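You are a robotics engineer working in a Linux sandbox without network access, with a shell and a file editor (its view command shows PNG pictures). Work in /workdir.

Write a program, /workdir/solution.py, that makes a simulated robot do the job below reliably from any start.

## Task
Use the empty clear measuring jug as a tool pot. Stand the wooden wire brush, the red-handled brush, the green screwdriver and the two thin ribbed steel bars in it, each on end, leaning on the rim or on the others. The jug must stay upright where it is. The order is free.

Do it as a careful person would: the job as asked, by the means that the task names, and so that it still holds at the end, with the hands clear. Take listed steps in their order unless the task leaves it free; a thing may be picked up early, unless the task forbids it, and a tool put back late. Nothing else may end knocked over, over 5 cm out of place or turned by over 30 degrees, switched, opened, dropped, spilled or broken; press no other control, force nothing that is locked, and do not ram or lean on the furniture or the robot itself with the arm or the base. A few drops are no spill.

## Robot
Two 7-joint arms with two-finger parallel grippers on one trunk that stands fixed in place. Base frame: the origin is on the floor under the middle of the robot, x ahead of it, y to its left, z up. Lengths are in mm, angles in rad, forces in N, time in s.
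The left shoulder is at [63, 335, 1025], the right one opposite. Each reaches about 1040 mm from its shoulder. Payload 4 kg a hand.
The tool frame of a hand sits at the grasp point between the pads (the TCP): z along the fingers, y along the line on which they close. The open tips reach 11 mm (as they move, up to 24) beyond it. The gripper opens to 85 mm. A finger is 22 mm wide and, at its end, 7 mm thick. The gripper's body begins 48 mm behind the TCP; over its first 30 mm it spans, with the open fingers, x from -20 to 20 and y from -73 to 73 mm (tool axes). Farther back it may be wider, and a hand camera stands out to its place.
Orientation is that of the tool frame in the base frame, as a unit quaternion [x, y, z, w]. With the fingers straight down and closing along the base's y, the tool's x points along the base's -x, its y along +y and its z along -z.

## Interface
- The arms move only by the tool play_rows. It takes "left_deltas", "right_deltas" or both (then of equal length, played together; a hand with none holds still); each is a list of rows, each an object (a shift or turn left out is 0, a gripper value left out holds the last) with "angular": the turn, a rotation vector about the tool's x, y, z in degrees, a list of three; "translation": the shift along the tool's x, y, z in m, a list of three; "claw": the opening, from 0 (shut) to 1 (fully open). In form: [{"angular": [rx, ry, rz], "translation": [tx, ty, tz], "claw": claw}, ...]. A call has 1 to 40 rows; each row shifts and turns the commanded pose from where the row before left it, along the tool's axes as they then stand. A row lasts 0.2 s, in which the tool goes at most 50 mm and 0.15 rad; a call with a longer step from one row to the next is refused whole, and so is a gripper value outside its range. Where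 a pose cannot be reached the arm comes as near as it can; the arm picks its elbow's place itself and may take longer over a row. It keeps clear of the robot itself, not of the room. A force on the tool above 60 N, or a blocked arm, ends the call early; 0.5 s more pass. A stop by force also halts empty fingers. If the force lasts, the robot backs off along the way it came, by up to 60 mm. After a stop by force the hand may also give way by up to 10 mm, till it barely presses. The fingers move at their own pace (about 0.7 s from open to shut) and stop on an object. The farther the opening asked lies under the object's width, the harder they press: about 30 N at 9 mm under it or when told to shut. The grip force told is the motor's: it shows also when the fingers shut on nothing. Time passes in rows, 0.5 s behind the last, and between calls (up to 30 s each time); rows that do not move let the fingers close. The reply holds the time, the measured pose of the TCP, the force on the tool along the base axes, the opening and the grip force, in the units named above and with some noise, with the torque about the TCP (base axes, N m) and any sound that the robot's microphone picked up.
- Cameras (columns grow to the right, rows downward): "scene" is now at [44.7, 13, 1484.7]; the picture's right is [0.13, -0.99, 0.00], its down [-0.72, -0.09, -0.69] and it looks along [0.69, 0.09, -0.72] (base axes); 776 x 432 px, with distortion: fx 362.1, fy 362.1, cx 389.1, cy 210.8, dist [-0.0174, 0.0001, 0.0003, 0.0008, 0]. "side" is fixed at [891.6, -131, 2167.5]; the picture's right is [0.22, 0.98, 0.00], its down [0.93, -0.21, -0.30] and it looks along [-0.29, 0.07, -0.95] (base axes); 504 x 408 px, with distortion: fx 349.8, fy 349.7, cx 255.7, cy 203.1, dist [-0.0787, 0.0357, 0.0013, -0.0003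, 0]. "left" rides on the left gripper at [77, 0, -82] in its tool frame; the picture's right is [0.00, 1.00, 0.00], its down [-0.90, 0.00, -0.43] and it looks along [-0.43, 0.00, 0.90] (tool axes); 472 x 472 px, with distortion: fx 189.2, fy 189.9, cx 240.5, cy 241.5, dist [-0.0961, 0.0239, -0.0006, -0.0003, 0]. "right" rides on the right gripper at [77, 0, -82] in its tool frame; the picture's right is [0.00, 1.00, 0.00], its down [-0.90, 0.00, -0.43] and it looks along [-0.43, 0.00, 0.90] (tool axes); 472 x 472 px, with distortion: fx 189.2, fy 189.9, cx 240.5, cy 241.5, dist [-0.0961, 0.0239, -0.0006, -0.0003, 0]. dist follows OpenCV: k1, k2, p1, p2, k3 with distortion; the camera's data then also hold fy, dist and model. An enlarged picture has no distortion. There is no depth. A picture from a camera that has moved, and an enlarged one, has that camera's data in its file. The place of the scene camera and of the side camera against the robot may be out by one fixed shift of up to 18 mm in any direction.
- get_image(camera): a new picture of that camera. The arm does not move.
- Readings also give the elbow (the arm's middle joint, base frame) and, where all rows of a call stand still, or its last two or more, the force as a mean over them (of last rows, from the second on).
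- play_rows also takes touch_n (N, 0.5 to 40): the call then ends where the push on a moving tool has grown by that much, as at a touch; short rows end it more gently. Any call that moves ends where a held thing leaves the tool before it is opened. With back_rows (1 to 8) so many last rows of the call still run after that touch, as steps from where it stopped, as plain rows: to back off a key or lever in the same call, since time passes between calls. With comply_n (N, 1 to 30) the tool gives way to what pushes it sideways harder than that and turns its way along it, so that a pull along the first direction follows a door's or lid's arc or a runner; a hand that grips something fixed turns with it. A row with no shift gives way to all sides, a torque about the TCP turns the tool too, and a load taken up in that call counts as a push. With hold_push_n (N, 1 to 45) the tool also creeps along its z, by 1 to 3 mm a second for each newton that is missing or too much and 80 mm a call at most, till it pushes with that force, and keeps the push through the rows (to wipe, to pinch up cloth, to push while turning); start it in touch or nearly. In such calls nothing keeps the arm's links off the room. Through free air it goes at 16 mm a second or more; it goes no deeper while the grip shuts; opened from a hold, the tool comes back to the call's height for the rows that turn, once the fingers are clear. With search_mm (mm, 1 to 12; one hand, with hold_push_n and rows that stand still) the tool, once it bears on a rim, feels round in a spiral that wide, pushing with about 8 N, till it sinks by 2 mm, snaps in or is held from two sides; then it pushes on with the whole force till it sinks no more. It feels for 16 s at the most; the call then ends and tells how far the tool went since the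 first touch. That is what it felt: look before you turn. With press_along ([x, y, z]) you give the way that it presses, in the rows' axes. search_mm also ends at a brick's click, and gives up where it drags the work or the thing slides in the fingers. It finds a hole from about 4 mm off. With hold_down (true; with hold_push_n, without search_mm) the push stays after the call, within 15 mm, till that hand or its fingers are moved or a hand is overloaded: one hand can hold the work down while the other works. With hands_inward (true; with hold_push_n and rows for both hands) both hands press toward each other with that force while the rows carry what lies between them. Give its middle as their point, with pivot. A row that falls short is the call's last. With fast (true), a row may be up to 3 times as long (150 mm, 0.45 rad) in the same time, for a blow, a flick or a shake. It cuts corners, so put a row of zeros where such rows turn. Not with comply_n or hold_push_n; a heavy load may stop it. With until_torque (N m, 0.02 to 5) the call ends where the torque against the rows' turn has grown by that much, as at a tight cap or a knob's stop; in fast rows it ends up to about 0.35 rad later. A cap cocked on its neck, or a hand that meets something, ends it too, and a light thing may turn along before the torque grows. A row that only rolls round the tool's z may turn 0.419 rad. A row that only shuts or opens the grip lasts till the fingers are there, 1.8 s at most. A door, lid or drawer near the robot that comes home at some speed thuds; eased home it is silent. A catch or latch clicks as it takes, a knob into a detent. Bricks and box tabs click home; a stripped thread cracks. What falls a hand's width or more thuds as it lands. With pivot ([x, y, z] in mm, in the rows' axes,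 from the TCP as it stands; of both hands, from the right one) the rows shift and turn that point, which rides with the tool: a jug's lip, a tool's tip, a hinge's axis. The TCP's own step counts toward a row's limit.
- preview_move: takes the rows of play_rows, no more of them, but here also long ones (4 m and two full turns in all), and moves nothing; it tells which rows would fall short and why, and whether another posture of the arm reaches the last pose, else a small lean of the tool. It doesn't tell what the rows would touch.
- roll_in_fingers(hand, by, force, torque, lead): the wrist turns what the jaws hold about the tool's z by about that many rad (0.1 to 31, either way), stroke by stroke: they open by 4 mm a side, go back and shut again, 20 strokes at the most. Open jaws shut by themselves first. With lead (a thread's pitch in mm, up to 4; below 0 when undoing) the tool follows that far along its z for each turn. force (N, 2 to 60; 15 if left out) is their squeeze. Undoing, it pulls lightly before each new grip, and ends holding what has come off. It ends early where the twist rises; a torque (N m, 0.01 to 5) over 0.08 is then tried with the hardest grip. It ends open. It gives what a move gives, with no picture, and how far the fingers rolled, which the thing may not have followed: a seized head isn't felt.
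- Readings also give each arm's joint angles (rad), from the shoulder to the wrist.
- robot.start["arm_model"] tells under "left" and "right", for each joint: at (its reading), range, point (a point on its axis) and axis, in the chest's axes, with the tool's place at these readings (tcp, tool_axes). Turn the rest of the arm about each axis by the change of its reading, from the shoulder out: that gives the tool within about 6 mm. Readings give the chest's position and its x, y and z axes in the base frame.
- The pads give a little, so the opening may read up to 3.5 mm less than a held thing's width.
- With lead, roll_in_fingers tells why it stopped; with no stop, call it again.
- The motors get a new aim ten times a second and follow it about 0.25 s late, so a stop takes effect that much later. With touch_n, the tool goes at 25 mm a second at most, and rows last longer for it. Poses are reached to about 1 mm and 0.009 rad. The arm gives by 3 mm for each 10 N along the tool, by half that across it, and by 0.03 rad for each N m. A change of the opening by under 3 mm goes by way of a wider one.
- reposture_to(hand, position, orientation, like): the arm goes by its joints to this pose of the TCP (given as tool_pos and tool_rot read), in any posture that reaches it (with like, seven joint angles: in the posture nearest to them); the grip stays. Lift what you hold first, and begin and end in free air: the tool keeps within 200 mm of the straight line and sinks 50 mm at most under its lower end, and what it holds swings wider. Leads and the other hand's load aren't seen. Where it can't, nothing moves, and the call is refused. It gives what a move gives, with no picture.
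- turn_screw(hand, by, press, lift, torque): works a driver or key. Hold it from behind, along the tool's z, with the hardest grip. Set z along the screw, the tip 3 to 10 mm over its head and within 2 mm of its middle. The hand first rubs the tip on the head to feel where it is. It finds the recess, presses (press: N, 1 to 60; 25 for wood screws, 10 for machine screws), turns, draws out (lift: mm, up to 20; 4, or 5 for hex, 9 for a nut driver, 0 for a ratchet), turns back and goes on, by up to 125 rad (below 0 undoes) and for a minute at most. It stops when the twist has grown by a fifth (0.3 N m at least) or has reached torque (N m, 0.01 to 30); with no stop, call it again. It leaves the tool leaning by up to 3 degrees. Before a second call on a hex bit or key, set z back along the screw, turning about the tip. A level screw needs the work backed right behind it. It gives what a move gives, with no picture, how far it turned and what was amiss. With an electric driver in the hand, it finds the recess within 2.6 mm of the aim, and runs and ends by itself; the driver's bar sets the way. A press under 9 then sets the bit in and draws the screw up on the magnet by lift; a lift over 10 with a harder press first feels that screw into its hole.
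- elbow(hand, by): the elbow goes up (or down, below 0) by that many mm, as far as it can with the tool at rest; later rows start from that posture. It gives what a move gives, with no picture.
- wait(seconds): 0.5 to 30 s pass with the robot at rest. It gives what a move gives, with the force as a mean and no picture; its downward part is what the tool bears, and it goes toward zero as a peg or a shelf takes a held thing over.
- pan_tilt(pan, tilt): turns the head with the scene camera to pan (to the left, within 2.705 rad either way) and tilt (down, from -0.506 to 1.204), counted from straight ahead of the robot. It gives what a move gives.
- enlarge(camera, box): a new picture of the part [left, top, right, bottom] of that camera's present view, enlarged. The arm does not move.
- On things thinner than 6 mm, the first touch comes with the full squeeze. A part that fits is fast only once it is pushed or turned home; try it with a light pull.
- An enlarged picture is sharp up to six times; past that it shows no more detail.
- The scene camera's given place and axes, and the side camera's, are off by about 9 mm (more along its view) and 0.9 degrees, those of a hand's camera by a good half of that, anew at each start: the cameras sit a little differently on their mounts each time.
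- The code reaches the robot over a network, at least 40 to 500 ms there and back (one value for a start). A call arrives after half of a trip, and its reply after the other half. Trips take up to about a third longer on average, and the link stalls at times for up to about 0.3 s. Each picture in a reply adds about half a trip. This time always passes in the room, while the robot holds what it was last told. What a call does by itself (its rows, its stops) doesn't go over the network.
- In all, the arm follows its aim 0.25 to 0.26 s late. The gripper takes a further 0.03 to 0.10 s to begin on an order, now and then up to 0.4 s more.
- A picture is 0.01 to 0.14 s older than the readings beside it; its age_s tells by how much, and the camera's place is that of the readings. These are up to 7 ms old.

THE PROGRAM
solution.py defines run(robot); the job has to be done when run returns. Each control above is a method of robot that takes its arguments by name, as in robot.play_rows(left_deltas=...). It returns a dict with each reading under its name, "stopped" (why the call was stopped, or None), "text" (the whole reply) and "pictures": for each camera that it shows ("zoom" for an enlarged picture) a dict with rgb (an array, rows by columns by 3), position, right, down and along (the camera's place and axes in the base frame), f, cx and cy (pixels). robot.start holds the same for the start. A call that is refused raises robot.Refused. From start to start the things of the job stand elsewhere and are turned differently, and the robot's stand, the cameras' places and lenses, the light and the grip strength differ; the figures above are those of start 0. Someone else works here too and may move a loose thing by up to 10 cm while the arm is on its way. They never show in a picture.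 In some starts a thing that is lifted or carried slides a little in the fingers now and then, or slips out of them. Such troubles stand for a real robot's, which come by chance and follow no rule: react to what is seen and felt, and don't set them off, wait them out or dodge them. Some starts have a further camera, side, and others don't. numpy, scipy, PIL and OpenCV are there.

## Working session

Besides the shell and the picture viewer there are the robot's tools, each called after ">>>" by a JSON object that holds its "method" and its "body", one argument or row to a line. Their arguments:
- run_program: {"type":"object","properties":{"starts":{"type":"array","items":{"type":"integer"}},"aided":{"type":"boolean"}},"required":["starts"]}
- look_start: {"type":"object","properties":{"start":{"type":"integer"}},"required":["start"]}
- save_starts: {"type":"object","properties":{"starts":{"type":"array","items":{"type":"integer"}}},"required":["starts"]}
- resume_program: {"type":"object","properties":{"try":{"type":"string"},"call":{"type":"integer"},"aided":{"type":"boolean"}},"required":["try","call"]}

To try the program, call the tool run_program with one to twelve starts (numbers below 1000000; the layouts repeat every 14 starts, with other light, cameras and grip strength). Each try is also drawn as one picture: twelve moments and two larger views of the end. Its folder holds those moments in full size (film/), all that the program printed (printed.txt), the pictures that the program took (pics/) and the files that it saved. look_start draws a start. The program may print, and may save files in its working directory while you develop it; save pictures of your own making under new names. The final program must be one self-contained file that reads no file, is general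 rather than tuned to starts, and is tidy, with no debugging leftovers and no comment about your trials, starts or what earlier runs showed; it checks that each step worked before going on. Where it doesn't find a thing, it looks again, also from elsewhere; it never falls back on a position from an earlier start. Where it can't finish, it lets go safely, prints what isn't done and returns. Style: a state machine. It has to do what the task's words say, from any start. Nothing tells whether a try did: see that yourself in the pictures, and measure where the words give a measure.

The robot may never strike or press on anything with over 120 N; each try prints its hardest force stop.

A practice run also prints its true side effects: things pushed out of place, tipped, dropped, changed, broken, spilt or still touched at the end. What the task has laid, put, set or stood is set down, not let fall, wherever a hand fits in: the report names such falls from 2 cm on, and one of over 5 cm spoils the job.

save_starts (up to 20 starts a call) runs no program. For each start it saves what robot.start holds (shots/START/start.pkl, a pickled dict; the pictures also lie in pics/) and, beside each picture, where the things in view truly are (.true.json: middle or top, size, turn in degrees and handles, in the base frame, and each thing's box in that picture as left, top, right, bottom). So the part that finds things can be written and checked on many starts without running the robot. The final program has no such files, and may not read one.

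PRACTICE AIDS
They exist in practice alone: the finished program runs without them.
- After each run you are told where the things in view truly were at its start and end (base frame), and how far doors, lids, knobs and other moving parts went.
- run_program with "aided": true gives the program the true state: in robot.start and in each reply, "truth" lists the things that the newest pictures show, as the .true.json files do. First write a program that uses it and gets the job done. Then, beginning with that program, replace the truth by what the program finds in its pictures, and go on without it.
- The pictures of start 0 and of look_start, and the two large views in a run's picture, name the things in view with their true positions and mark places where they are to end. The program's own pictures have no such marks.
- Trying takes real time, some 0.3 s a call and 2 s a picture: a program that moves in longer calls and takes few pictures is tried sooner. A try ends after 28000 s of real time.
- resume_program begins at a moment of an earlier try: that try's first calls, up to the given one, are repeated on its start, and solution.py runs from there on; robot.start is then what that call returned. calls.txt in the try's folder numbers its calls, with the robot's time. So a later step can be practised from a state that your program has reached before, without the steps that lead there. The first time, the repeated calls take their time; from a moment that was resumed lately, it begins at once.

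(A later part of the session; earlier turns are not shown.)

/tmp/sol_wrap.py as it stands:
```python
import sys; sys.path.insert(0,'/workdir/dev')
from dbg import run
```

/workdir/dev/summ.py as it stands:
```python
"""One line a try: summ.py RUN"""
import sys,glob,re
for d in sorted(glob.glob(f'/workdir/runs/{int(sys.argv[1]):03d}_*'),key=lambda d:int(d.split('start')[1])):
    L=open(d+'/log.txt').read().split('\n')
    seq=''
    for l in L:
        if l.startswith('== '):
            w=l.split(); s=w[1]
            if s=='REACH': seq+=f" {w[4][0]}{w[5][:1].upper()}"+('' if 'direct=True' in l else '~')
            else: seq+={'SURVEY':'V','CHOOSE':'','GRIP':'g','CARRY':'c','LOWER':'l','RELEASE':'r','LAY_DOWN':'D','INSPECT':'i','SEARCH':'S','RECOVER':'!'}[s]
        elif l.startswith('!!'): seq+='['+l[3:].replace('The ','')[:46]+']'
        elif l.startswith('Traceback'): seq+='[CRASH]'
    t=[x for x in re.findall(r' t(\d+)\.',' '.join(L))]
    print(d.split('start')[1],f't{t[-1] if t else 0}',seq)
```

>>> {"method": "run_program", "body": {
  "starts": [1000,1001,1002,1003,1004,1005,1006]
}}

```text
start 1000: the program ran to its end; ended at 495 s after 238 calls; force stops 0; side effects: none; picture: runs/023_start1000/film.png
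truly, at the start (base frame, mm): wire brush middle [652.0, -175.0, 920.0], turned 176.0 degrees; measuring jug middle [729.0, 6.0, 972.0], turned -4.0 degrees; grease brush middle [717.0, 319.0, 908.0], turned -18.0 degrees; cross screwdriver middle [553.0, 224.0, 915.0], turned 80.0 degrees; ribbed cross bar middle [625.0, -370.0, 904.0], turned 153.0 degrees; ribbed cross bar middle [650.0, -120.0, 904.0], turned 0.0 degrees
truly, at the end (base frame, mm): wire brush middle [690.0, -22.0, 1038.0], turned -130.0 degrees; measuring jug middle [729.0, 6.0, 972.0], turned -3.0 degrees; grease brush middle [698.0, 42.0, 1013.0], turned 117.0 degrees; cross screwdriver middle [732.0, -13.0, 1004.0], turned 131.0 degrees; ribbed cross bar middle [717.0, -35.0, 1021.0], turned -79.0 degrees; ribbed cross bar middle [656.0, 11.0, 1026.0], turned 3.0 degrees; steel test coupon middle [628.0, -500.0, 905.0], turned -80.0 degrees; spattered gas nozzle middle [848.0, -140.0, 1022.0], turned 0.0 degrees; bending pin middle [848.0, 170.0, 965.0], turned 0.0 degrees; steel test coupon middle [718.0, -500.0, 905.0], turned -97.0 degrees; bending pin middle [848.0, 70.0, 965.0], turned 0.0 degrees; rebar offcut middle [735.0, 560.0, 912.0], turned -93.0 degrees; left workbench drawer middle [695.0, 404.0, 778.0], slid to 0.0 (shut 0.0, open 415.0); rebar offcut middle [757.0, 560.0, 912.0], turned -91.0 degrees; right workbench drawer middle [695.0, -404.0, 778.0], slid to 0.0 (shut 0.0, open 415.0); offcut tin middle [768.0, 560.0, 925.0], turned -90.0 degrees
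truly, parts that move: left workbench drawer slides from 0 (shut) to 415 (open) mm: 0 at the start, 0 to 0 on the way, 0 at the end; vice jaw slides from 0 (shut) to 80 (open) mm: -0 at the start, -0 to -0 on the way, -0 at the end; vice screw bar turns from 0 (shut) to 200 (open) degrees: -0 at the start, -0 to -0 on the way, -0 at the end; parts scale tare button slides from 0 (shut) to 2 (open) mm: -0 at the start, -0 to -0 on the way, -0 at the end; right workbench drawer slides from 0 (shut) to 415 (open) mm: 0 at the start, 0 to 0 on the way, 0 at the end
The red-handled brush slipped out of the fingers.
All five tools stand in the jug.

start 1001: the program ran to its end; ended at 506 s after 238 calls; force stops 0; side effects: none; picture: runs/023_start1001/film.png
truly, at the start (base frame, mm): wire brush middle [722.0, -362.0, 920.0], turned 166.0 degrees; measuring jug middle [694.0, 84.0, 972.0], turned 95.0 degrees; grease brush middle [651.0, 369.0, 908.0], turned 77.0 degrees; cross screwdriver middle [869.0, 280.0, 915.0], turned 52.0 degrees; ribbed cross bar middle [672.0, -232.0, 904.0], turned 10.0 degrees; ribbed cross bar middle [641.0, -107.0, 904.0], turned 14.0 degrees
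truly, at the end (base frame, mm): wire brush middle [685.0, 46.0, 1026.0], turned -133.0 degrees; measuring jug middle [694.0, 84.0, 972.0], turned 95.0 degrees; grease brush middle [678.0, 105.0, 1013.0], turned 161.0 degrees; cross screwdriver middle [710.0, 64.0, 995.0], turned 95.0 degrees; ribbed cross bar middle [645.0, 71.0, 1028.0], turned -1.0 degrees; ribbed cross bar middle [732.0, 50.0, 1016.0], turned 105.0 degrees; rebar offcut middle [785.0, 510.0, 912.0], turned -93.0 degrees; spattered gas nozzle middle [898.0, -190.0, 1022.0], turned 0.0 degrees; rebar offcut middle [807.0, 510.0, 912.0], turned -91.0 degrees; offcut tin middle [818.0, 510.0, 925.0], turned -90.0 degrees; vice jaw middle [558.0, 710.0, 970.0], slid to -0.0 (shut 0.0, open 80.0); rebar offcut middle [829.0, 510.0, 912.0], turned -89.0 degrees; vice screw bar middle [483.0, 710.0, 946.0], turned to -0.0 degrees (shut 0.0, open 200.0); left workbench drawer middle [745.0, 354.0, 778.0], slid to 0.0 (shut 0.0, open 415.0); rebar offcut middle [851.0, 510.0, 912.0], turned -87.0 degrees
truly, parts that move: left workbench drawer slides from 0 (shut) to 415 (open) mm: 0 at the start, 0 to 0 on the way, 0 at the end; vice jaw slides from 0 (shut) to 80 (open) mm: -0 at the start, -0 to -0 on the way, -0 at the end; vice screw bar turns from 0 (shut) to 200 (open) degrees: -0 at the start, -0 to -0 on the way, -0 at the end; right workbench drawer slides from 0 (shut) to 415 (open) mm: 0 at the start, 0 to 0 on the way, 0 at the end; parts scale tare button slides from 0 (shut) to 2 (open) mm: -0 at the start, -0 to -0 on the way, -0 at the end
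The steel bar didn't reach the jug's floor.
The steel bar didn't reach the jug's floor.
All five tools stand in the jug.

start 1002: the program ran to its end; ended at 476 s after 220 calls; force stops 0; side effects: cross bar was dropped, not set down; picture: runs/023_start1002/film.png
truly, at the start (base frame, mm): wire brush middle [750.0, -414.0, 920.0], turned 171.0 degrees; measuring jug middle [744.0, -7.0, 972.0], turned 81.0 degrees; grease brush middle [842.0, 309.0, 908.0], turned 169.0 degrees; cross screwdriver middle [703.0, 151.0, 915.0], turned -13.0 degrees; ribbed cross bar middle [832.0, -258.0, 904.0], turned 170.0 degrees; ribbed cross bar middle [656.0, -147.0, 904.0], turned -172.0 degrees
truly, at the end (base frame, mm): wire brush middle [718.0, -52.0, 1038.0], turned -137.0 degrees; measuring jug middle [744.0, -6.0, 972.0], turned 80.0 degrees; grease brush middle [722.0, 11.0, 1012.0], turned 124.0 degrees; cross screwdriver middle [760.0, -40.0, 1004.0], turned 131.0 degrees; ribbed cross bar middle [898.0, -126.0, 904.0], turned 11.0 degrees; ribbed cross bar middle [693.0, -13.0, 1027.0], turned 158.0 degrees; spattered gas nozzle middle [898.0, -190.0, 1022.0], turned 0.0 degrees; steel test coupon middle [678.0, -550.0, 905.0], turned -80.0 degrees; bending pin middle [898.0, 120.0, 965.0], turned 0.0 degrees; steel test coupon middle [768.0, -550.0, 905.0], turned -97.0 degrees; rebar offcut middle [785.0, 510.0, 912.0], turned -93.0 degrees; left workbench drawer middle [745.0, 354.0, 778.0], slid to 0.0 (shut 0.0, open 415.0); rebar offcut middle [807.0, 510.0, 912.0], turned -91.0 degrees; offcut tin middle [818.0, 510.0, 925.0], turned -90.0 degrees; rebar offcut middle [829.0, 510.0, 912.0], turned -89.0 degrees;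 bending pin middle [898.0, 20.0, 965.0], turned 0.0 degrees
truly, parts that move: left workbench drawer slides from 0 (shut) to 415 (open) mm: 0 at the start, 0 to 0 on the way, 0 at the end; vice jaw slides from 0 (shut) to 80 (open) mm: -0 at the start, -0 to -0 on the way, -0 at the end; vice screw bar turns from 0 (shut) to 200 (open) degrees: -0 at the start, -0 to -0 on the way, -0 at the end; right workbench drawer slides from 0 (shut) to 415 (open) mm: 0 at the start, 0 to 0 on the way, 0 at the end; parts scale tare button slides from 0 (shut) to 2 (open) mm: -0 at the start, -0 to -0 on the way, -0 at the end
The steel bar slipped out of the fingers.
Not done: not in the jug: steel bar.

start 1003: the program ran to its end; ended at 932 s after 385 calls; force stops 0; side effects: none; picture: runs/023_start1003/film.png
truly, at the start (base frame, mm): wire brush middle [807.0, -369.0, 920.0], turned 30.0 degrees; measuring jug middle [785.0, 50.0, 972.0], turned 0.0 degrees; grease brush middle [703.0, 457.0, 908.0], turned 48.0 degrees; cross screwdriver middle [725.0, 196.0, 915.0], turned -26.0 degrees; ribbed cross bar middle [651.0, -184.0, 904.0], turned 86.0 degrees; ribbed cross bar middle [816.0, -140.0, 904.0], turned -149.0 degrees
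truly, at the end (base frame, mm): wire brush middle [757.0, 14.0, 1036.0], turned -147.0 degrees; measuring jug middle [782.0, 50.0, 972.0], turned 3.0 degrees; grease brush middle [750.0, 85.0, 1013.0], turned 116.0 degrees; cross screwdriver middle [771.0, 51.0, 994.0], turned 172.0 degrees; ribbed cross bar middle [714.0, 46.0, 1020.0], turned -5.0 degrees; ribbed cross bar middle [778.0, 22.0, 1010.0], turned -94.0 degrees; spattered gas nozzle middle [948.0, -140.0, 1022.0], turned 0.0 degrees; steel test coupon middle [728.0, -500.0, 905.0], turned -80.0 degrees; rebar offcut middle [835.0, 560.0, 912.0], turned -93.0 degrees; bending pin middle [948.0, 170.0, 965.0], turned 0.0 degrees; rebar offcut middle [857.0, 560.0, 912.0], turned -91.0 degrees; offcut tin middle [868.0, 560.0, 925.0], turned -90.0 degrees; left workbench drawer middle [795.0, 404.0, 778.0], slid to 0.0 (shut 0.0, open 415.0); steel test coupon middle [818.0, -500.0, 905.0], turned -97.0 degrees; rebar offcut middle [879.0, 560.0, 912.0], turned -89.0 degrees
truly, parts that move: vice jaw slides from 0 (shut) to 80 (open) mm: -0 at the start, -0 to -0 on the way, -0 at the end; vice screw bar turns from 0 (shut) to 200 (open) degrees: -0 at the start, -0 to -0 on the way, -0 at the end; parts scale tare button slides from 0 (shut) to 2 (open) mm: -0 at the start, -0 to -0 on the way, -0 at the end; left workbench drawer slides from 0 (shut) to 415 (open) mm: 0 at the start, 0 to 0 on the way, 0 at the end; right workbench drawer slides from 0 (shut) to 415 (open) mm: 0 at the start, 0 to 0 on the way, 0 at the end; bench grinder switch turns from -7 (shut) to 7 (open) degrees: -7 at the start, -7 to -7 on the way, -7 at the end; bench grinder wheels turns from 0 (shut) to 180 (open) degrees: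 0 at the start, 0 to 0 on the way, 0 at the end
The green screwdriver slipped out of the fingers.
The step SEARCH was cut short: stopped (left hand): the held thing left the tool; the commanded pose is now the measured one
The red-handled brush couldn't be gripped there.
The red-handled brush slipped out of the fingers.
The wire brush slipped out of the fingers.
The wire brush slipped out of the fingers.
The step SEARCH was cut short: stopped (right hand): the held thing left the tool; the commanded pose is now the measured one
All five tools stand in the jug.

start 1004: the program ran to its end; ended at 708 s after 364 calls; force stops 0; side effects: none; picture: runs/023_start1004/film.png
truly, at the start (base frame, mm): wire brush middle [759.0, -321.0, 920.0], turned 176.0 degrees; measuring jug middle [621.0, -118.0, 972.0], turned -14.0 degrees; grease brush middle [840.0, 321.0, 908.0], turned 9.0 degrees; cross screwdriver middle [626.0, 169.0, 915.0], turned 5.0 degrees; ribbed cross bar middle [749.0, -418.0, 904.0], turned 8.0 degrees; ribbed cross bar middle [727.0, -264.0, 904.0], turned -179.0 degrees
truly, at the end (base frame, mm): wire brush middle [592.0, -150.0, 1038.0], turned -116.0 degrees; measuring jug middle [621.0, -118.0, 972.0], turned -14.0 degrees; grease brush middle [593.0, -81.0, 1012.0], turned 114.0 degrees; cross screwdriver middle [632.0, -124.0, 1004.0], turned 158.0 degrees; ribbed cross bar middle [639.0, -78.0, 1027.0], turned -138.0 degrees; ribbed cross bar middle [580.0, -121.0, 1008.0], turned -170.0 degrees; steel test coupon middle [678.0, -500.0, 905.0], turned -80.0 degrees; steel test coupon middle [768.0, -500.0, 905.0], turned -97.0 degrees; bending pin middle [898.0, 170.0, 965.0], turned 0.0 degrees
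truly, parts that move: left workbench drawer slides from 0 (shut) to 415 (open) mm: 0 at the start, 0 to 0 on the way, 0 at the end; vice jaw slides from 0 (shut) to 80 (open) mm: -0 at the start, -0 to -0 on the way, -0 at the end; vice screw bar turns from 0 (shut) to 200 (open) degrees: -0 at the start, -0 to -0 on the way, -0 at the end; parts scale tare button slides from 0 (shut) to 2 (open) mm: -0 at the start, -0 to -0 on the way, -0 at the end; right workbench drawer slides from 0 (shut) to 415 (open) mm: 0 at the start, 0 to 0 on the way, 0 at the end; bench grinder switch turns from -7 (shut) to 7 (open) degrees: -7 at the start, -7 to -7 on the way, -7 at the end; bench grinder wheels turns from 0 (shut) to 180 (open) degrees: 0 at the start, 0 to 0 on the way, 0 at the end
The red-handled brush slipped out of the fingers.
The red-handled brush couldn't be gripped there.
The red-handled brush couldn't be gripped there.
The red-handled brush couldn't be gripped there.
The red-handled brush couldn't be gripped there.
The red-handled brush isn't where it was.
All five tools stand in the jug.

start 1005: the program ran to its end; ended at 741 s after 342 calls; force stops 0; side effects: none; picture: runs/023_start1005/film.png
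truly, at the start (base frame, mm): wire brush middle [736.0, -381.0, 920.0], turned 169.0 degrees; measuring jug middle [680.0, 149.0, 972.0], turned 146.0 degrees; grease brush middle [706.0, 553.0, 908.0], turned -101.0 degrees; cross screwdriver middle [837.0, 354.0, 915.0], turned 156.0 degrees; ribbed cross bar middle [728.0, -235.0, 904.0], turned 14.0 degrees; ribbed cross bar middle [729.0, 14.0, 904.0], turned -4.0 degrees
truly, at the end (base frame, mm): wire brush middle [678.0, 111.0, 1034.0], turned -92.0 degrees; measuring jug middle [680.0, 149.0, 972.0], turned 146.0 degrees; grease brush middle [674.0, 175.0, 1013.0], turned 138.0 degrees; cross screwdriver middle [718.0, 126.0, 1003.0], turned -180.0 degrees; ribbed cross bar middle [665.0, 145.0, 1009.0], turned -2.0 degrees; ribbed cross bar middle [716.0, 179.0, 1023.0], turned -125.0 degrees; rebar offcut middle [785.0, 560.0, 912.0], turned -93.0 degrees; vice jaw middle [558.0, 760.0, 970.0], slid to -0.0 (shut 0.0, open 80.0); spattered gas nozzle middle [898.0, -140.0, 1022.0], turned 0.0 degrees; rebar offcut middle [807.0, 560.0, 912.0], turned -91.0 degrees; vice screw bar middle [483.0, 760.0, 946.0], turned to -0.0 degrees (shut 0.0, open 200.0); offcut tin middle [818.0, 560.0, 925.0], turned -90.0 degrees; rebar offcut middle [829.0, 560.0, 912.0], turned -89.0 degrees; rebar offcut middle [851.0, 560.0, 912.0], turned -87.0 degrees; left workbench drawer middle [745.0, 404.0, 778.0], slid to 0.0 (shut 0.0, open 415.0)
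truly, parts that move: left workbench drawer slides from 0 (shut) to 415 (open) mm: 0 at the start, 0 to 0 on the way, 0 at the end; vice jaw slides from 0 (shut) to 80 (open) mm: -0 at the start, -0 to -0 on the way, -0 at the end; vice screw bar turns from 0 (shut) to 200 (open) degrees: -0 at the start, -0 to -0 on the way, -0 at the end; parts scale tare button slides from 0 (shut) to 2 (open) mm: -0 at the start, -0 to -0 on the way, -0 at the end; right workbench drawer slides from 0 (shut) to 415 (open) mm: 0 at the start, 0 to 0 on the way, 0 at the end
The green screwdriver couldn't be gripped there.
The green screwdriver couldn't be gripped there.
The green screwdriver couldn't be gripped there.
The green screwdriver couldn't be gripped there.
The green screwdriver couldn't be gripped there.
The green screwdriver couldn't be gripped there.
All five tools stand in the jug.

start 1006: the program ran to its end; ended at 554 s after 253 calls; force stops 0; side effects: none; picture: runs/023_start1006/film.png
truly, at the start (base frame, mm): wire brush middle [783.0, -401.0, 920.0], turned 1.0 degrees; measuring jug middle [750.0, 54.0, 972.0], turned 68.0 degrees; grease brush middle [861.0, 424.0, 908.0], turned -176.0 degrees; cross screwdriver middle [907.0, 257.0, 915.0], turned 174.0 degrees; ribbed cross bar middle [751.0, -329.0, 904.0], turned 169.0 degrees; ribbed cross bar middle [635.0, -67.0, 904.0], turned -85.0 degrees
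truly, at the end (base frame, mm): wire brush middle [732.0, 7.0, 1028.0], turned -105.0 degrees; measuring jug middle [749.0, 54.0, 972.0], turned 68.0 degrees; grease brush middle [742.0, 81.0, 1014.0], turned 95.0 degrees; cross screwdriver middle [751.0, 44.0, 994.0], turned 147.0 degrees; ribbed cross bar middle [695.0, 52.0, 1029.0], turned 164.0 degrees; ribbed cross bar middle [698.0, 26.0, 1027.0], turned -158.0 degrees; steel test coupon middle [728.0, -500.0, 905.0], turned -80.0 degrees; spattered gas nozzle middle [948.0, -140.0, 1022.0], turned 0.0 degrees; rebar offcut middle [835.0, 560.0, 912.0], turned -93.0 degrees; bending pin middle [948.0, 170.0, 965.0], turned 0.0 degrees; steel test coupon middle [818.0, -500.0, 905.0], turned -97.0 degrees; left workbench drawer middle [795.0, 404.0, 778.0], slid to 0.0 (shut 0.0, open 415.0); rebar offcut middle [857.0, 560.0, 912.0], turned -91.0 degrees
truly, parts that move: left workbench drawer slides from 0 (shut) to 415 (open) mm: 0 at the start, 0 to 0 on the way, 0 at the end; vice jaw slides from 0 (shut) to 80 (open) mm: -0 at the start, -0 to -0 on the way, -0 at the end; vice screw bar turns from 0 (shut) to 200 (open) degrees: -0 at the start, -0 to -0 on the way, -0 at the end; right workbench drawer slides from 0 (shut) to 415 (open) mm: 0 at the start, 0 to 0 on the way, 0 at the end; parts scale tare button slides from 0 (shut) to 2 (open) mm: -0 at the start, -0 to -0 on the way, -0 at the end; anti-spatter spray bottle trigger turns from 0 (shut) to 20 (open) degrees: -0 at the start, -0 to -0 on the way, -0 at the end; bench grinder switch turns from -7 (shut) to 7 (open) degrees: -7 at the start, -7 to -7 on the way, -7 at the end; bench grinder wheels turns from 0 (shut) to 180 (open) degrees: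 0 at the start, 0 to 0 on the way, 0 at the end
All five tools stand in the jug.
```

View /workdir/runs/023_start1002/film.png

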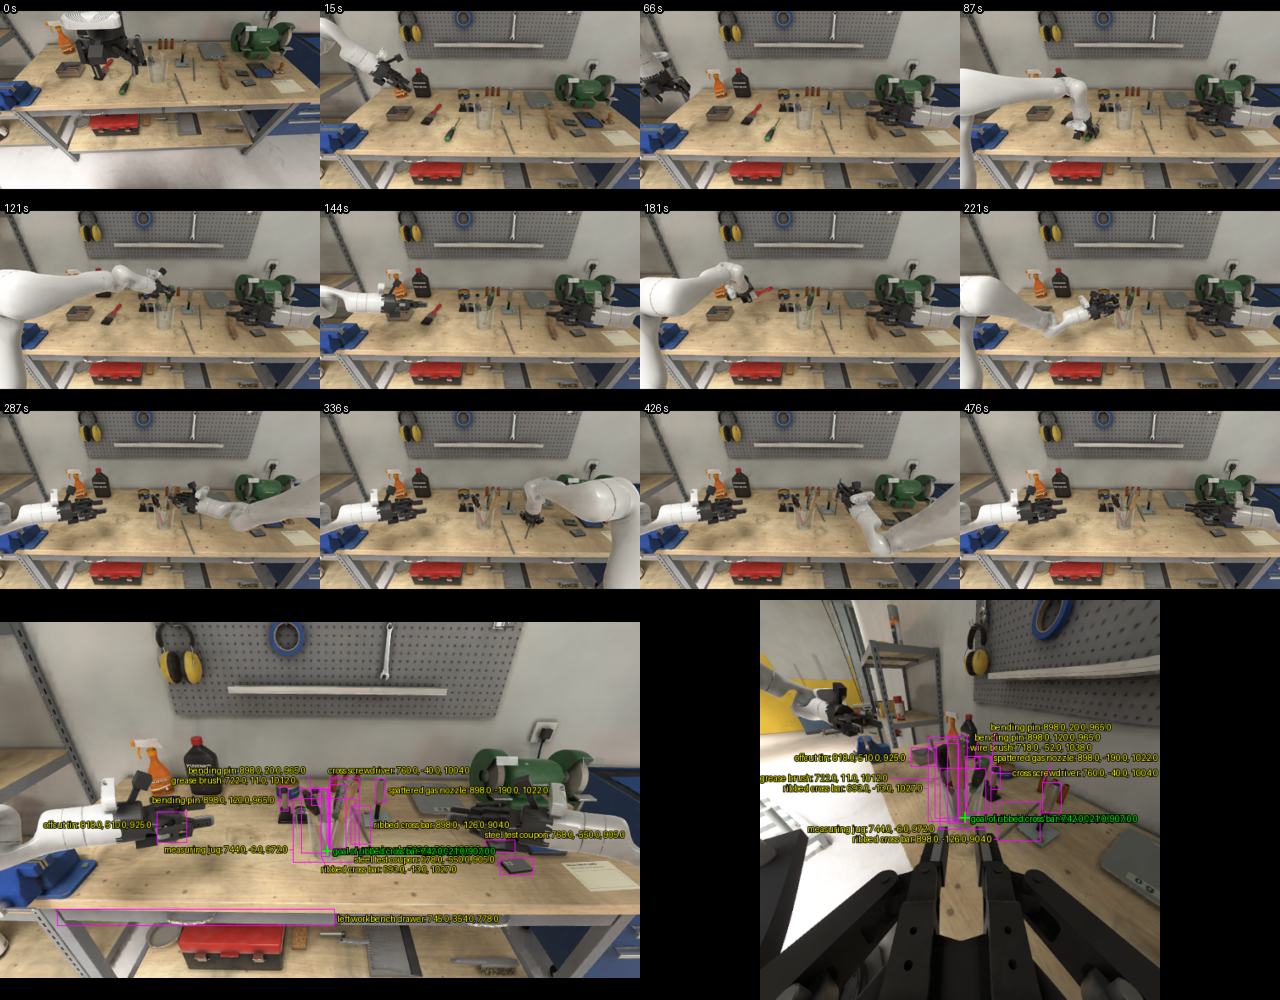

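```bash
cd /workdir; cp /tmp/sol_wrap.py solution.py; ls runs/023_start1002; tail -5 runs/023_start1002/calls.txt | cut -c1-200
```

```text
calls.txt
film
film.png
pics
printed.txt
solution.py
215 473.5 s reposture_to
216 475.6 s reposture_to
217 475.7 s enlarge
218 476.0 s enlarge
219 476.3 s enlarge
```

>>> {"method": "run_program", "body": {
  "starts": [1002,1004,1005],
  "aided": true
}}

```text
start 1002: the program ran to its end; ended at 722 s after 328 calls; force stops 0; side effects: none; picture: runs/024_start1002/film.png
truly, at the start (base frame, mm): wire brush middle [750.0, -414.0, 920.0], turned 171.0 degrees; measuring jug middle [744.0, -7.0, 972.0], turned 81.0 degrees; grease brush middle [842.0, 309.0, 908.0], turned 169.0 degrees; cross screwdriver middle [703.0, 151.0, 915.0], turned -13.0 degrees; ribbed cross bar middle [832.0, -258.0, 904.0], turned 170.0 degrees; ribbed cross bar middle [656.0, -147.0, 904.0], turned -172.0 degrees
truly, at the end (base frame, mm): wire brush middle [742.0, -52.0, 1023.0], turned -121.0 degrees; measuring jug middle [755.0, -12.0, 972.0], turned 67.0 degrees; grease brush middle [722.0, -24.0, 1007.0], turned -120.0 degrees; cross screwdriver middle [768.0, -26.0, 996.0], turned 102.0 degrees; ribbed cross bar middle [714.0, 11.0, 1028.0], turned 114.0 degrees; ribbed cross bar middle [755.0, -67.0, 1018.0], turned -105.0 degrees; spattered gas nozzle middle [898.0, -190.0, 1022.0], turned 0.0 degrees; steel test coupon middle [678.0, -550.0, 905.0], turned -80.0 degrees; bending pin middle [898.0, 120.0, 965.0], turned 0.0 degrees; steel test coupon middle [768.0, -550.0, 905.0], turned -97.0 degrees; rebar offcut middle [785.0, 510.0, 912.0], turned -93.0 degrees; rebar offcut middle [807.0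, 510.0, 912.0], turned -91.0 degrees; left workbench drawer middle [745.0, 354.0, 778.0], slid to 0.0 (shut 0.0, open 415.0); offcut tin middle [818.0, 510.0, 925.0], turned -90.0 degrees; bending pin middle [898.0, 20.0, 965.0], turned 0.0 degrees; rebar offcut middle [829.0, 510.0, 912.0], turned -89.0 degrees
truly, parts that move: left workbench drawer slides from 0 (shut) to 415 (open) mm: 0 at the start, 0 to 0 on the way, 0 at the end; vice jaw slides from 0 (shut) to 80 (open) mm: -0 at the start, -0 to -0 on the way, -0 at the end; vice screw bar turns from 0 (shut) to 200 (open) degrees: -0 at the start, -0 to -0 on the way, -0 at the end; right workbench drawer slides from 0 (shut) to 415 (open) mm: 0 at the start, 0 to 0 on the way, 0 at the end; parts scale tare button slides from 0 (shut) to 2 (open) mm: -0 at the start, -0 to -0 on the way, -0 at the end
The green screwdriver slipped out of the fingers.
The green screwdriver slipped out of the fingers.
The steel bar didn't reach the jug's floor.
All five tools stand in the jug.

start 1004: the program ran to its end; ended at 844 s after 413 calls; force stops 0; side effects: none; picture: runs/024_start1004/film.png
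truly, at the start (base frame, mm): wire brush middle [759.0, -321.0, 920.0], turned 176.0 degrees; measuring jug middle [621.0, -118.0, 972.0], turned -14.0 degrees; grease brush middle [840.0, 321.0, 908.0], turned 9.0 degrees; cross screwdriver middle [626.0, 169.0, 915.0], turned 5.0 degrees; ribbed cross bar middle [749.0, -418.0, 904.0], turned 8.0 degrees; ribbed cross bar middle [727.0, -264.0, 904.0], turned -179.0 degrees
truly, at the end (base frame, mm): wire brush middle [599.0, -136.0, 1025.0], turned -120.0 degrees; measuring jug middle [621.0, -118.0, 972.0], turned -14.0 degrees; grease brush middle [586.0, -81.0, 1013.0], turned 134.0 degrees; cross screwdriver middle [631.0, -113.0, 994.0], turned 111.0 degrees; ribbed cross bar middle [570.0, -113.0, 1007.0], turned 152.0 degrees; ribbed cross bar middle [615.0, -149.0, 1013.0], turned -117.0 degrees; steel test coupon middle [678.0, -500.0, 905.0], turned -80.0 degrees; steel test coupon middle [768.0, -500.0, 905.0], turned -97.0 degrees; bending pin middle [898.0, 170.0, 965.0], turned 0.0 degrees
truly, parts that move: left workbench drawer slides from 0 (shut) to 415 (open) mm: 0 at the start, 0 to 0 on the way, 0 at the end; vice jaw slides from 0 (shut) to 80 (open) mm: -0 at the start, -0 to -0 on the way, -0 at the end; vice screw bar turns from 0 (shut) to 200 (open) degrees: -0 at the start, -0 to -0 on the way, -0 at the end; parts scale tare button slides from 0 (shut) to 2 (open) mm: -0 at the start, -0 to -0 on the way, -0 at the end; right workbench drawer slides from 0 (shut) to 415 (open) mm: 0 at the start, 0 to 0 on the way, 0 at the end; bench grinder switch turns from -7 (shut) to 7 (open) degrees: -7 at the start, -7 to -7 on the way, -7 at the end
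The green screwdriver slipped out of the fingers.
The step SEARCH was cut short: stopped (left hand): the held thing left the tool; the commanded pose is now the measured one
The red-handled brush couldn't be gripped there.
The steel bar slipped out of the fingers.
All five tools stand in the jug.

start 1005: the program ran to its end; ended at 611 s after 258 calls; force stops 0; side effects: none; picture: runs/024_start1005/film.png
truly, at the start (base frame, mm): wire brush middle [736.0, -381.0, 920.0], turned 169.0 degrees; measuring jug middle [680.0, 149.0, 972.0], turned 146.0 degrees; grease brush middle [706.0, 553.0, 908.0], turned -101.0 degrees; cross screwdriver middle [837.0, 354.0, 915.0], turned 156.0 degrees; ribbed cross bar middle [728.0, -235.0, 904.0], turned 14.0 degrees; ribbed cross bar middle [729.0, 14.0, 904.0], turned -4.0 degrees
truly, at the end (base frame, mm): wire brush middle [683.0, 119.0, 1026.0], turned -123.0 degrees; measuring jug middle [680.0, 150.0, 972.0], turned 146.0 degrees; grease brush middle [672.0, 176.0, 1013.0], turned 131.0 degrees; cross screwdriver middle [716.0, 136.0, 991.0], turned 114.0 degrees; ribbed cross bar middle [646.0, 154.0, 1026.0], turned -20.0 degrees; ribbed cross bar middle [645.0, 142.0, 1025.0], turned -25.0 degrees; rebar offcut middle [785.0, 560.0, 912.0], turned -93.0 degrees; vice jaw middle [558.0, 760.0, 970.0], slid to -0.0 (shut 0.0, open 80.0); spattered gas nozzle middle [898.0, -140.0, 1022.0], turned 0.0 degrees; rebar offcut middle [807.0, 560.0, 912.0], turned -91.0 degrees; vice screw bar middle [483.0, 760.0, 946.0], turned to -0.0 degrees (shut 0.0, open 200.0); offcut tin middle [818.0, 560.0, 925.0], turned -90.0 degrees; rebar offcut middle [829.0, 560.0, 912.0],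 turned -89.0 degrees; rebar offcut middle [851.0, 560.0, 912.0], turned -87.0 degrees; left workbench drawer middle [745.0, 404.0, 778.0], slid to 0.0 (shut 0.0, open 415.0)
truly, parts that move: left workbench drawer slides from 0 (shut) to 415 (open) mm: 0 at the start, 0 to 0 on the way, 0 at the end; vice jaw slides from 0 (shut) to 80 (open) mm: -0 at the start, -0 to -0 on the way, -0 at the end; vice screw bar turns from 0 (shut) to 200 (open) degrees: -0 at the start, -0 to -0 on the way, -0 at the end; parts scale tare button slides from 0 (shut) to 2 (open) mm: -0 at the start, -0 to -0 on the way, -0 at the end; right workbench drawer slides from 0 (shut) to 415 (open) mm: 0 at the start, 0 to 0 on the way, 0 at the end
All five tools stand in the jug.
```

```bash
cd /workdir; awk '{printf "%s:%s:%s ", $1,$2,substr($4,1,4)}' runs/023_start1002/calls.txt | tr ' ' '\n' | tail -75 | tr '\n' ' '; ls runs/023_start1002/pics | tail -24 | tr '\n' ' '; cat dev/kin.py dev/klib.py dev/mk_maps.py; cd dev; python summ.py 024
```

```text
145:321.7:play 146:324.2:play 147:324.4:enla 148:324.7:enla 149:325.0:enla 150:328.5:play 151:332.2:play 152:334.9:play 153:336.1:play 154:338.6:play 155:341.0:play 156:344.4:repo 157:347.5:repo 158:350.7:repo 159:353.8:repo 160:354.0:enla 161:354.3:enla 162:355.8:play 163:359.6:play 164:362.8:play 165:363.8:play 166:364.0:enla 167:365.5:play 168:367.8:play 169:371.2:repo 170:374.1:repo 171:377.1:repo 172:381.9:play 173:383.0:play 174:383.1:enla 175:383.5:enla 176:383.8:enla 177:387.1:play 178:390.2:play 179:390.4:enla 180:390.8:enla 181:391.1:enla 182:391.6:enla 183:391.9:enla 184:397.5:play 185:404.0:play 186:404.2:enla 187:404.5:enla 188:406.0:play 189:409.9:play 190:412.9:play 191:413.9:play 192:414.1:enla 193:415.6:play 194:417.9:play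 195:426.0:play 196:426.2:enla 197:426.5:enla 198:426.8:enla 199:432.3:play 200:432.5:enla 201:432.8:enla 202:433.1:enla 203:434.7:play 204:443.4:play 205:452.1:play 206:455.3:play 207:460.2:play 208:460.3:enla 209:460.7:enla 210:461.0:enla 211:462.4:play 212:465.4:play 213:468.7:repo 214:471.2:repo 215:473.5:repo 216:475.6:repo 217:475.7:enla 218:476.0:enla 219:476.3:enla 231_zoom.json 231_zoom.png 232_zoom.json 232_zoom.png 233_zoom.json 233_zoom.png 235_zoom.json 235_zoom.png 236_zoom.json 236_zoom.png 237_zoom.json 237_zoom.png 244_zoom.json 244_zoom.png 245_zoom.json 245_zoom.png 246_zoom.json 246_zoom.png 253_zoom.json 253_zoom.png 254_zoom.json 254_zoom.png 256_zoom.json 256_zoom.png """Kinematic harness: kin.py LAYOUTS SEEDS [v]; seed 0 is the recorded layout, others scatter the things."""
import os; os.environ['OMP_NUM_THREADS']='1'; os.environ['OPENBLAS_NUM_THREADS']='1'
import sys,pickle,time,traceback
import sol
from sol import *
np.set_printoptions(precision=1,suppress=True,linewidth=200)
KINDS={k.name:k for k in (SCREWDRIVER,RED_BRUSH,WIRE_BRUSH,BAR)}
class SimBody(Body):
    def __init__(s,m,job):
        st=m['start']; s.job=job; chest=np.array(st['chest position'])
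        s.arms={h:Arm(st['arm_model'][h],chest) for h in HANDS}; s.loads=dict.fromkeys(HANDS); s.reading={}; s.lenses={'left':{'rgb':np.zeros((9,9))},'right':{'rgb':np.zeros((9,9))},'scene':0}
        s.t=0; s.len=0; s.flips=0; s.high=0; s.off=0
        for h in HANDS: s.put(h,np.array(st[h+'_joint angles'])); s.reading[h+'_width']=85
    def put(s,h,q,dt=0):
        p,R,pts,_=s.arms[h].forward(q[None]); s.t+=dt
        if dt: s.len+=np.linalg.norm(p[0]-s.reading[h+'_tool_pos'])/1000; s.flips+=q[5]*s.reading[h+'_joint angles'][5]<0
        s.reading.update({h+'_tool_pos':p[0],h+'_tool_rot':Rotation.from_matrix(R[0]).as_quat(),h+'_joint angles':q,h+'_elbow':pts[0,3]})
        if s.loads[h]:
            c=place_points(s.loads[h].balls()[:,:3],p[0],R[0]); m=c.mean(0)
            if np.linalg.norm((c[c[:,2].argmin()]-s.job.jug.base)[:2])>50:
                s.high+=dt*(c[:,2].min()>s.job.level+130); s.off+=dt*(m[0]<s.job.bench.front+30)
    def set_fingers(s,h,o): s.reading[h+'_width']=o if o else s.job.grasp.width(s.job.tool); s.t+=1
    def look(s,*a,**k): return None
    def trace(s,h,places,frames,touch=None):
        q=s.joints(h); arm=s.arms[h]; p=s.pose(h)[0]
        for p,R in zip(places,frames):
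            if touch:
                low=lowest_tip(p,R,s.opening(h)); floor=s.job.level
                if s.loads[h]:
                    b=s.loads[h].balls(); c=place_points(b[:,:3],p,R); i=(c[:,2]-b[:,3]).argmin()
                    low=min(low,c[i,2]-b[i,3]+(9 if s.loads[h].tool.kind.bristles and abs(R[2]@s.loads[h].axis)<.5 else 0))
                    if np.linalg.norm((c[i]-s.job.jug.base)[:2])<50: low=(p+R@s.loads[h].foot)[2]-4
                if low<floor: return True
            lo,hi=arm.low,arm.high; arm.low,arm.high=lo-.13,hi+.13
            q1,ok=arm.inverse(p,R,q[None],5); arm.low,arm.high=lo,hi
            q=q1[0]; s.put(h,q,.2)
        if np.linalg.norm(s.pose(h)[0]-p)>12: raise Blocked('fell short')
        return False
    class robot:
        class Refused(Exception): pass
        reposture_to=None
    def call(s,h,control,hand,position,orientation,like):
        q=s.joints(h); k=np.array(like)
        if s.loads[h] and (abs(k[0])*1e3+abs(q[1])*1e2)%1<(.5 if q[5]*k[5]<0 else .05): raise Refused('refused')
        for x in np.linspace(q,k,7)[1:]: s.put(h,x,(1+np.abs(k-q).max()*2.6)/6)
        s.trace(h,[np.array(position)],[Rotation.from_quat(orientation).as_matrix()]); return False
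class Sim(Job):
    def __init__(s,n,seed,verbose=False):
        m=pickle.load(open(f'/workdir/dev/maps/{n}.pkl','rb')); s.m=m; s.n=n; s.verbose=verbose; s.rng=rng=np.random.default_rng(seed*100+n); s.seed=seed
        B=sol.Body; sol.Body=lambda r:SimBody(m,s); Job.__init__(s,None); sol.Body=B
        s.seq=''; s.costs=[]; sol.print=lambda *a:setattr(s,'seq',s.seq+'['+a[0].replace('A move was cut short: ','').replace('there is ','')[:30]+']')
    def look_over_bench(s): return []
    def survey(s):
        s.surveys+=1; s.tour(-40*(s.surveys-1)); m,rng=s.m,s.rng
        s.bench=Bench.__new__(Bench); s.bench.__dict__=m['bench']; s.level=m['level']; s.jug=Jug(*m['jug']); s.jug.base=s.jug.base.copy()
        for t,(k,f,a) in zip(s.tools,m['tools']): t.put('bench',f,a,-UP)
        if s.seed:
            o=np.array([s.bench.front,-50*(s.n in(3,4,7,8,13)),s.level]); N=[(210,240),(150,400),(150,-345),(146,-260),(146,-120)]
            def lay(t,xy,h):
                t.axis=unit(heading(h)+UP*t.kind.slope); t.foot=o+(*xy,t.kind.rest[0])-t.axis*t.kind.length/2
            for t,xy in zip(s.tools,N): lay(t,xy,0)
            s.jug.base=o+(150,20,0)
            for i in rng.permutation(6):
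                for _ in range(60):
                    d=heading(rng.uniform(0,6.3))[:2]*185*np.sqrt(rng.random()); h=rng.uniform(0,6.3)
                    if i==5:
                        J=Jug(o+(150+d[0],20+d[1],0),h)
                        if d[0]>-90 and s.bench.clearance(J.base+UP*30+heading(np.arange(12)/2)*75).min()>15 and min((J.clearance(t.balls()[0],True)-t.balls()[1]).min() for t in s.tools)>40: s.jug=J; break
                    else:
                        t=s.tools[i]; old=t.foot,t.axis; lay(t,N[i]+d,h); C,r=t.balls(); room=Room(s.level,s.bench,s.jug,[u for u in s.tools if u is not t],(),145)
                        if (room.clearance(C)-r).min()>18 and (s.jug.clearance(C,True)-r).min()>40 and Grid.at(s.bench.inset,C).min()>8: break
                        t.foot,t.axis=old
        if 'JUG' in os.environ: s.jug.base[:2]=eval(os.environ['JUG'])
        return State.CHOOSE
    def update_lying(s,v): pass
    def update_standing(s,v): pass
    def update_jug(s,v): return True
    def update_hold(s,v,wide=True): s.follow_hold('hand')
    def straddles(s): return True
    def look_at_jug(s): return []
    def look_from_above(s,*a): Job.look_from_above(s,*a); return []
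    def open_hand(s,place,o):
        t=s.tool; Job.open_hand(s,place,o)
        if place=='bench':
            c=t.point(t.kind.length/2); c[2]=s.level+t.kind.rest[0]; t.axis=unit(unit(t.axis*(1,1,0))+UP*t.kind.slope); t.foot=c-t.axis*t.kind.length/2; t.face=-UP
    def release(s):
        s.costs.append(s.stand.cost); r=Job.release(s); t=s.tool
        if s.rng.random()<.5:
            b=np.arctan2(t.axis[1],t.axis[0])+s.rng.normal(0,.3)
            for u in [t]+[u for u in s.tools_at('jug') if u is not t and t.kind is WIRE_BRUSH and s.rng.random()<.5]:
                if u is not t: b=(b+np.arctan2(u.axis[1],u.axis[0]))/2 if u.kind is SCREWDRIVER else np.arctan2(u.axis[1],u.axis[0])+s.rng.normal(0,.3)
                u.foot=s.jug.base+UP*4-heading(b)*(42-u.kind.half_thickness(0)); u.axis=unit(s.jug.base+UP*145+heading(b)*(55-u.kind.half_thickness(160))-u.foot)
        return r
    def step(s,st):
        s.seq+={'SURVEY':'V','CHOOSE':'','GRIP':'','RAKE':'K','CARRY':'c','LOWER':'','RELEASE':'r','LAY_DOWN':'D','INSPECT':'','SEARCH':'S','RECOVER':'!'}.get(st.name,'') if st is not State.REACH else f" {s.hand[0]}{s.tool.kind.name[0].upper()}"+('' if s.direct else '~')
        if s.verbose: print(st.name,f't{s.body.t:.0f}',*((s.tool.kind.name,s.grasp,s.tool.point(s.tool.kind.length/2),np.degrees(np.arctan2(*s.tool.axis[1::-1])).round()) if st is State.REACH else (s.body.joints(s.hand),s.body.pose(s.hand)[0]) if s.hand else ()))
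        if len(s.seq)>150: return State.FINISH
        return Job.step(s,st)
def one(a):
    t=time.process_time(); j=Sim(*a)
    try: j.run()
    except Exception: j.seq=' | '.join(traceback.format_exc().strip().splitlines()[-3:])[-110:]
    ok=all(t.place=='jug' for t in j.tools)
    return ok,f"{a[0]}/{a[1]} {'ok' if ok else 'FAIL'} t{j.body.t:.0f} len{j.body.len:.0f} fl{j.body.flips} hi{j.body.high:.0f} off{j.body.off:.0f} cpu{time.process_time()-t:.0f} c{np.round(j.costs).astype(int).tolist()} {j.seq.replace('[All five tools stand in the ju]','')[:110]}"
if __name__=='__main__':
    from multiprocessing import Pool
    L=[int(f[:-4]) for f in os.listdir('/workdir/dev/maps')] if sys.argv[1]=='all' else list(map(int,sys.argv[1].split(',')))
    A=[(n,k,'v' in sys.argv[3:]) for k in map(int,sys.argv[2].split(',')) for n in sorted(L)] if sys.argv[2]!='f' else [tuple(map(int,l.split()[0].split('/'))) for l in open('/tmp/kin.txt') if 'FAIL' in l]
    with Pool(2) as P:
        good=0
        for ok,line in P.imap(one,A):
            good+=ok
            if not(ok and 'q' in sys.argv[3:] and '[' not in line.split('] ',1)[1]): print(line,flush=True)
    print(good,'of',len(A))
import numpy as np, pickle, time, os, sys
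from scipy.spatial.transform import Rotation as Rot
UP=np.array([0,0,1.])
def unit(v):
    v=np.asarray(v,float); return v/np.linalg.norm(v,axis=-1,keepdims=True)
def pose(r,h): return np.array(r[h+'_tool_pos'],float), Rot.from_quat(r[h+'_tool_rot']).as_matrix()
def skew(a): return np.array([[0,-a[2],a[1]],[a[2],0,-a[0]],[-a[1],a[0],0]])
class Kin:
    def __init__(s,m,chest):
        s.at=np.array(m['at']); s.lo,s.hi=np.array(m['range']).T
        s.pt=np.array(m['point'])+chest; s.ax=unit(m['axis'])
        s.tcp=np.array(m['tcp'])+chest; s.R=Rot.from_matrix(np.array(m['tool_axes']).T).as_matrix()
        s.K=[skew(a) for a in s.ax]
    def fk(s,q):
        q=np.atleast_2d(q); n=len(q)
        R=np.tile(np.eye(3),(n,1,1)); t=np.zeros((n,3)); P=[];A=[]
        for i in range(7):
            p=R@s.pt[i]+t; P.append(p); A.append(R@s.ax[i])
            d=(q[:,i]-s.at[i])[:,None,None]
            R=R@(np.eye(3)+np.sin(d)*s.K[i]+(1-np.cos(d))*(s.K[i]@s.K[i]))
            t=p-R@s.pt[i]
        return R@s.tcp+t,R@s.R,np.stack(P,1),np.stack(A,1)
    def ik(s,p,R,q,iters=30,bias=0.3):
        p=np.atleast_2d(p); R=R.reshape(-1,3,3); q=np.broadcast_to(q,(len(p),7)).copy()
        for it in range(iters):
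            pc,Rc,P,A=s.fk(q)
            e=np.hstack([(p-pc)/400,Rot.from_matrix(R@Rc.transpose(0,2,1)).as_rotvec()])
            J=np.concatenate([np.cross(A,pc[:,None]-P)/400,A],2).transpose(0,2,1)
            pull=np.zeros_like(q); pull[:,2]=-bias*q[:,2]*(it<iters-4)
            r=e-np.einsum('nij,nj->ni',J,pull)
            dq=pull+np.einsum('nji,nj->ni',J,np.linalg.solve(J@J.transpose(0,2,1)+1e-3*np.eye(6),r[...,None])[...,0])
            dq/=np.maximum(1,np.abs(dq).max(1,keepdims=True)/0.5)
            q=np.clip(q+dq,s.lo,s.hi)
        pc,Rc,P,A=s.fk(q)
        return q,np.linalg.norm(p-pc,axis=1)+300*Rot.from_matrix(R@Rc.transpose(0,2,1)).magnitude()
    def solve(s,p,R,near):
        seeds=[near]
        az=-np.arctan2(p[1]-s.pt[1][1],p[0]-s.pt[1][0])*-s.ax[0][2]
        for q5 in(-2,-1,0,1,2):
            for q6 in(-1,1):
                for q7 in (-2,0,2): seeds.append([az,.5,0,1.5,q5,q6,q7])
        seeds=np.array(seeds); n=len(seeds)
        q,e=s.ik(np.tile(p,(n,1)),np.tile(R,(n,1,1)),seeds,40)
        c=np.abs(q-near).max(1)+.3*np.abs(q-near).sum(1)+100*(e>1)+5*(np.minimum(q-s.lo,s.hi-q).min(1)<.1)+3*np.abs(q[:,2])
        i=c.argmin(); return q[i],e[i]
def rows_to(p0,R0,p1,R1,step=45,ang=0.14,claw=None):
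    rv=Rot.from_matrix(R0.T@R1).as_rotvec()
    n=int(max(1,np.ceil(np.linalg.norm(p1-p0)/step),np.ceil(np.linalg.norm(rv)/ang)))
    rows=[]
    for i in range(n):
        R=R0@Rot.from_rotvec(rv*i/n).as_matrix()
        row={'translation':list(R.T@(p1-p0)/n/1000),'angular':list(np.degrees(rv/n))}
        if claw is not None: row['claw']=claw
        rows.append(row)
    return rows
def H(az,pitch,top=True):
    az,pitch=np.radians(az),np.radians(pitch)
    z=np.array([np.cos(az)*np.cos(pitch),np.sin(az)*np.cos(pitch),-np.sin(pitch)])
    y=np.array([-np.sin(az),np.cos(az),0])*(-1 if top else 1)
    return np.stack([np.cross(y,z),y,z],1)
def tip_ext(w): return 24.3-57.15*(1-np.sqrt(1-((w/2-5)/57.15)**2))
class Bot:
    def __init__(s,robot,verbose=True):
        s.robot=robot; s.r=robot.start; s.log=[]; s.v=verbose
        m=robot.start.get('arm_model') or pickle.load(open('/workdir/shots/0/start.pkl','rb'))['arm_model']
        s.kin={h:Kin(m[h],np.array(robot.start['chest position'])) for h in('left','right')}
        s.truth=robot.start.get('truth')
    def pose(s,h): return pose(s.r,h)
    def q(s,h): return np.array(s.r[h+'_joint angles'])
    def show(s,h,tag):
        r=s.r
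        extra={k:v for k,v in r.items() if not any(k.startswith(x) for x in('left_','right_','chest','head','text','time','truth','pictures','stopped','left joints','right joints'))}
        print(f"{tag} t={r['time']} {h} p={r[h+'_tool_pos']} F={r[h+'_contact_force']} T={r[h+'_ft_torque']} w={r[h+'_width']} g={r[h+'_gripper_force']} q={r[h+'_joint angles']} stop={r['stopped']} {extra}")
    def play(s,h,rows,tag='rows',**k):
        for i in range(0,len(rows),40):
            s.r=s.robot.play_rows(**{h+'_deltas':rows[i:i+40]},**k); s.show(h,tag)
            if s.r['stopped']: break
    def go(s,h,p,R=None,claw=None,step=45,ang=.14,**k):
        p0,R0=s.pose(h)
        s.play(h,rows_to(p0,R0,np.array(p,float),R0 if R is None else R,step,ang,claw),'go',**k)
    def grip(s,h,w):
        s.play(h,[{'claw':float(np.clip(w/85,0,1))}],'grip')
    def jump(s,h,p,R):
        q,e=s.kin[h].solve(np.array(p,float),R,s.q(h))
        print('  want q',q.round(2),e.round(1))
        q0=s.q(h); n=int(np.ceil(np.abs(q-q0).max()/1.2))
        for i in range(1,n+1):
            qi=q0+(q-q0)*i/n; pi,Ri=(p,R) if i==n else [a[0] for a in s.kin[h].fk(qi)[:2]]
            s.r=s.robot.reposture_to(hand=h,position=list(map(float,pi)),orientation=list(Rot.from_matrix(Ri).as_quat()),like=list(qi)); s.show(h,'jump')
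    def wait(s,h,t):
        s.r=s.robot.wait(seconds=t); s.show(h,'wait')
    def pic(s,c,box=None):
        x=s.robot.get_image(camera=c) if box is None else s.robot.enlarge(camera=c,box=[int(b) for b in box])
        s.truth=x.get('truth')
        p=dict(x['pictures'][c if box is None else 'zoom']); p['cam']=c; p['reply']={k:v for k,v in s.r.items() if k!='pictures'}; p['truth']=s.truth
        s.log.append(p); return p
    def zoom_at(s,c,pt,half):
        cam=s.robot.start['pictures'].get(c) or s.pic(c)
        d=np.array(pt)-cam['position']; u=cam['cx']+cam['f']*(d@cam['right'])/(d@cam['along']); v=cam['cy']+cam['f']*(d@cam['down'])/(d@cam['along'])
        return s.pic(c,[u-half*1.8,max(0,v-half),u+half*1.8,max(0,v-half)+2*half])
    def save(s): pickle.dump(s.log,open('log.pkl','wb'))
    def things(s,name): return [t for t in s.truth if name in t['name']]
from rp import *
for r in sys.argv[1:]:
    d='/workdir/runs/'+r; os.makedirs('/tmp/rp/'+r,exist_ok=True); os.chdir('/tmp/rp/'+r)
    R=Replay(d); j=Dbg(R,draw=False); st=State.SURVEY
    while st is not State.CHOOSE: st=j.step(st)
    j.bench.bare=None
    pickle.dump(dict(start={k:v for k,v in R.start.items() if k not in('pictures',)},reading={k:v for k,v in j.body.reading.items() if k!='pictures'},bench=j.bench.__dict__,level=j.level,jug=(j.jug.base,j.jug.handle),tools=[(t.kind.name,t.foot,t.axis) for t in j.tools]),open(f'/workdir/dev/maps/{int(r.split("start")[1])%14}.pkl','wb'))
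1002 t721 V lGgc[green screwdriver slipped out of the fingers.]!S lG~gD[green screwdriver slipped out of the fingers.]!SiS lGgclri lRgclri rWgclri rS~gD rSgcl[steel bar didn't reach the jug's floor.]clri rSgclri[All five tools stand in the jug.]
1004 t843 V rS~gD lGgc[green screwdriver slipped out of the fingers.]!S[step SEARCH was cut short: stopped (left hand)]!S rG~gD lGgclri lR~g[red-handled brush couldn't be gripped there.]S lR~gD lRgclri rWgclri rSgclri rS~gD rS~gD rS~gD[steel bar slipped out of the fingers.]!S lSgclri[All five tools stand in the jug.]
1005 t609 V lS~gD lG~gD rGgclri lRgclri rWgclri rSgclri lSgclri[All five tools stand in the jug.]
```

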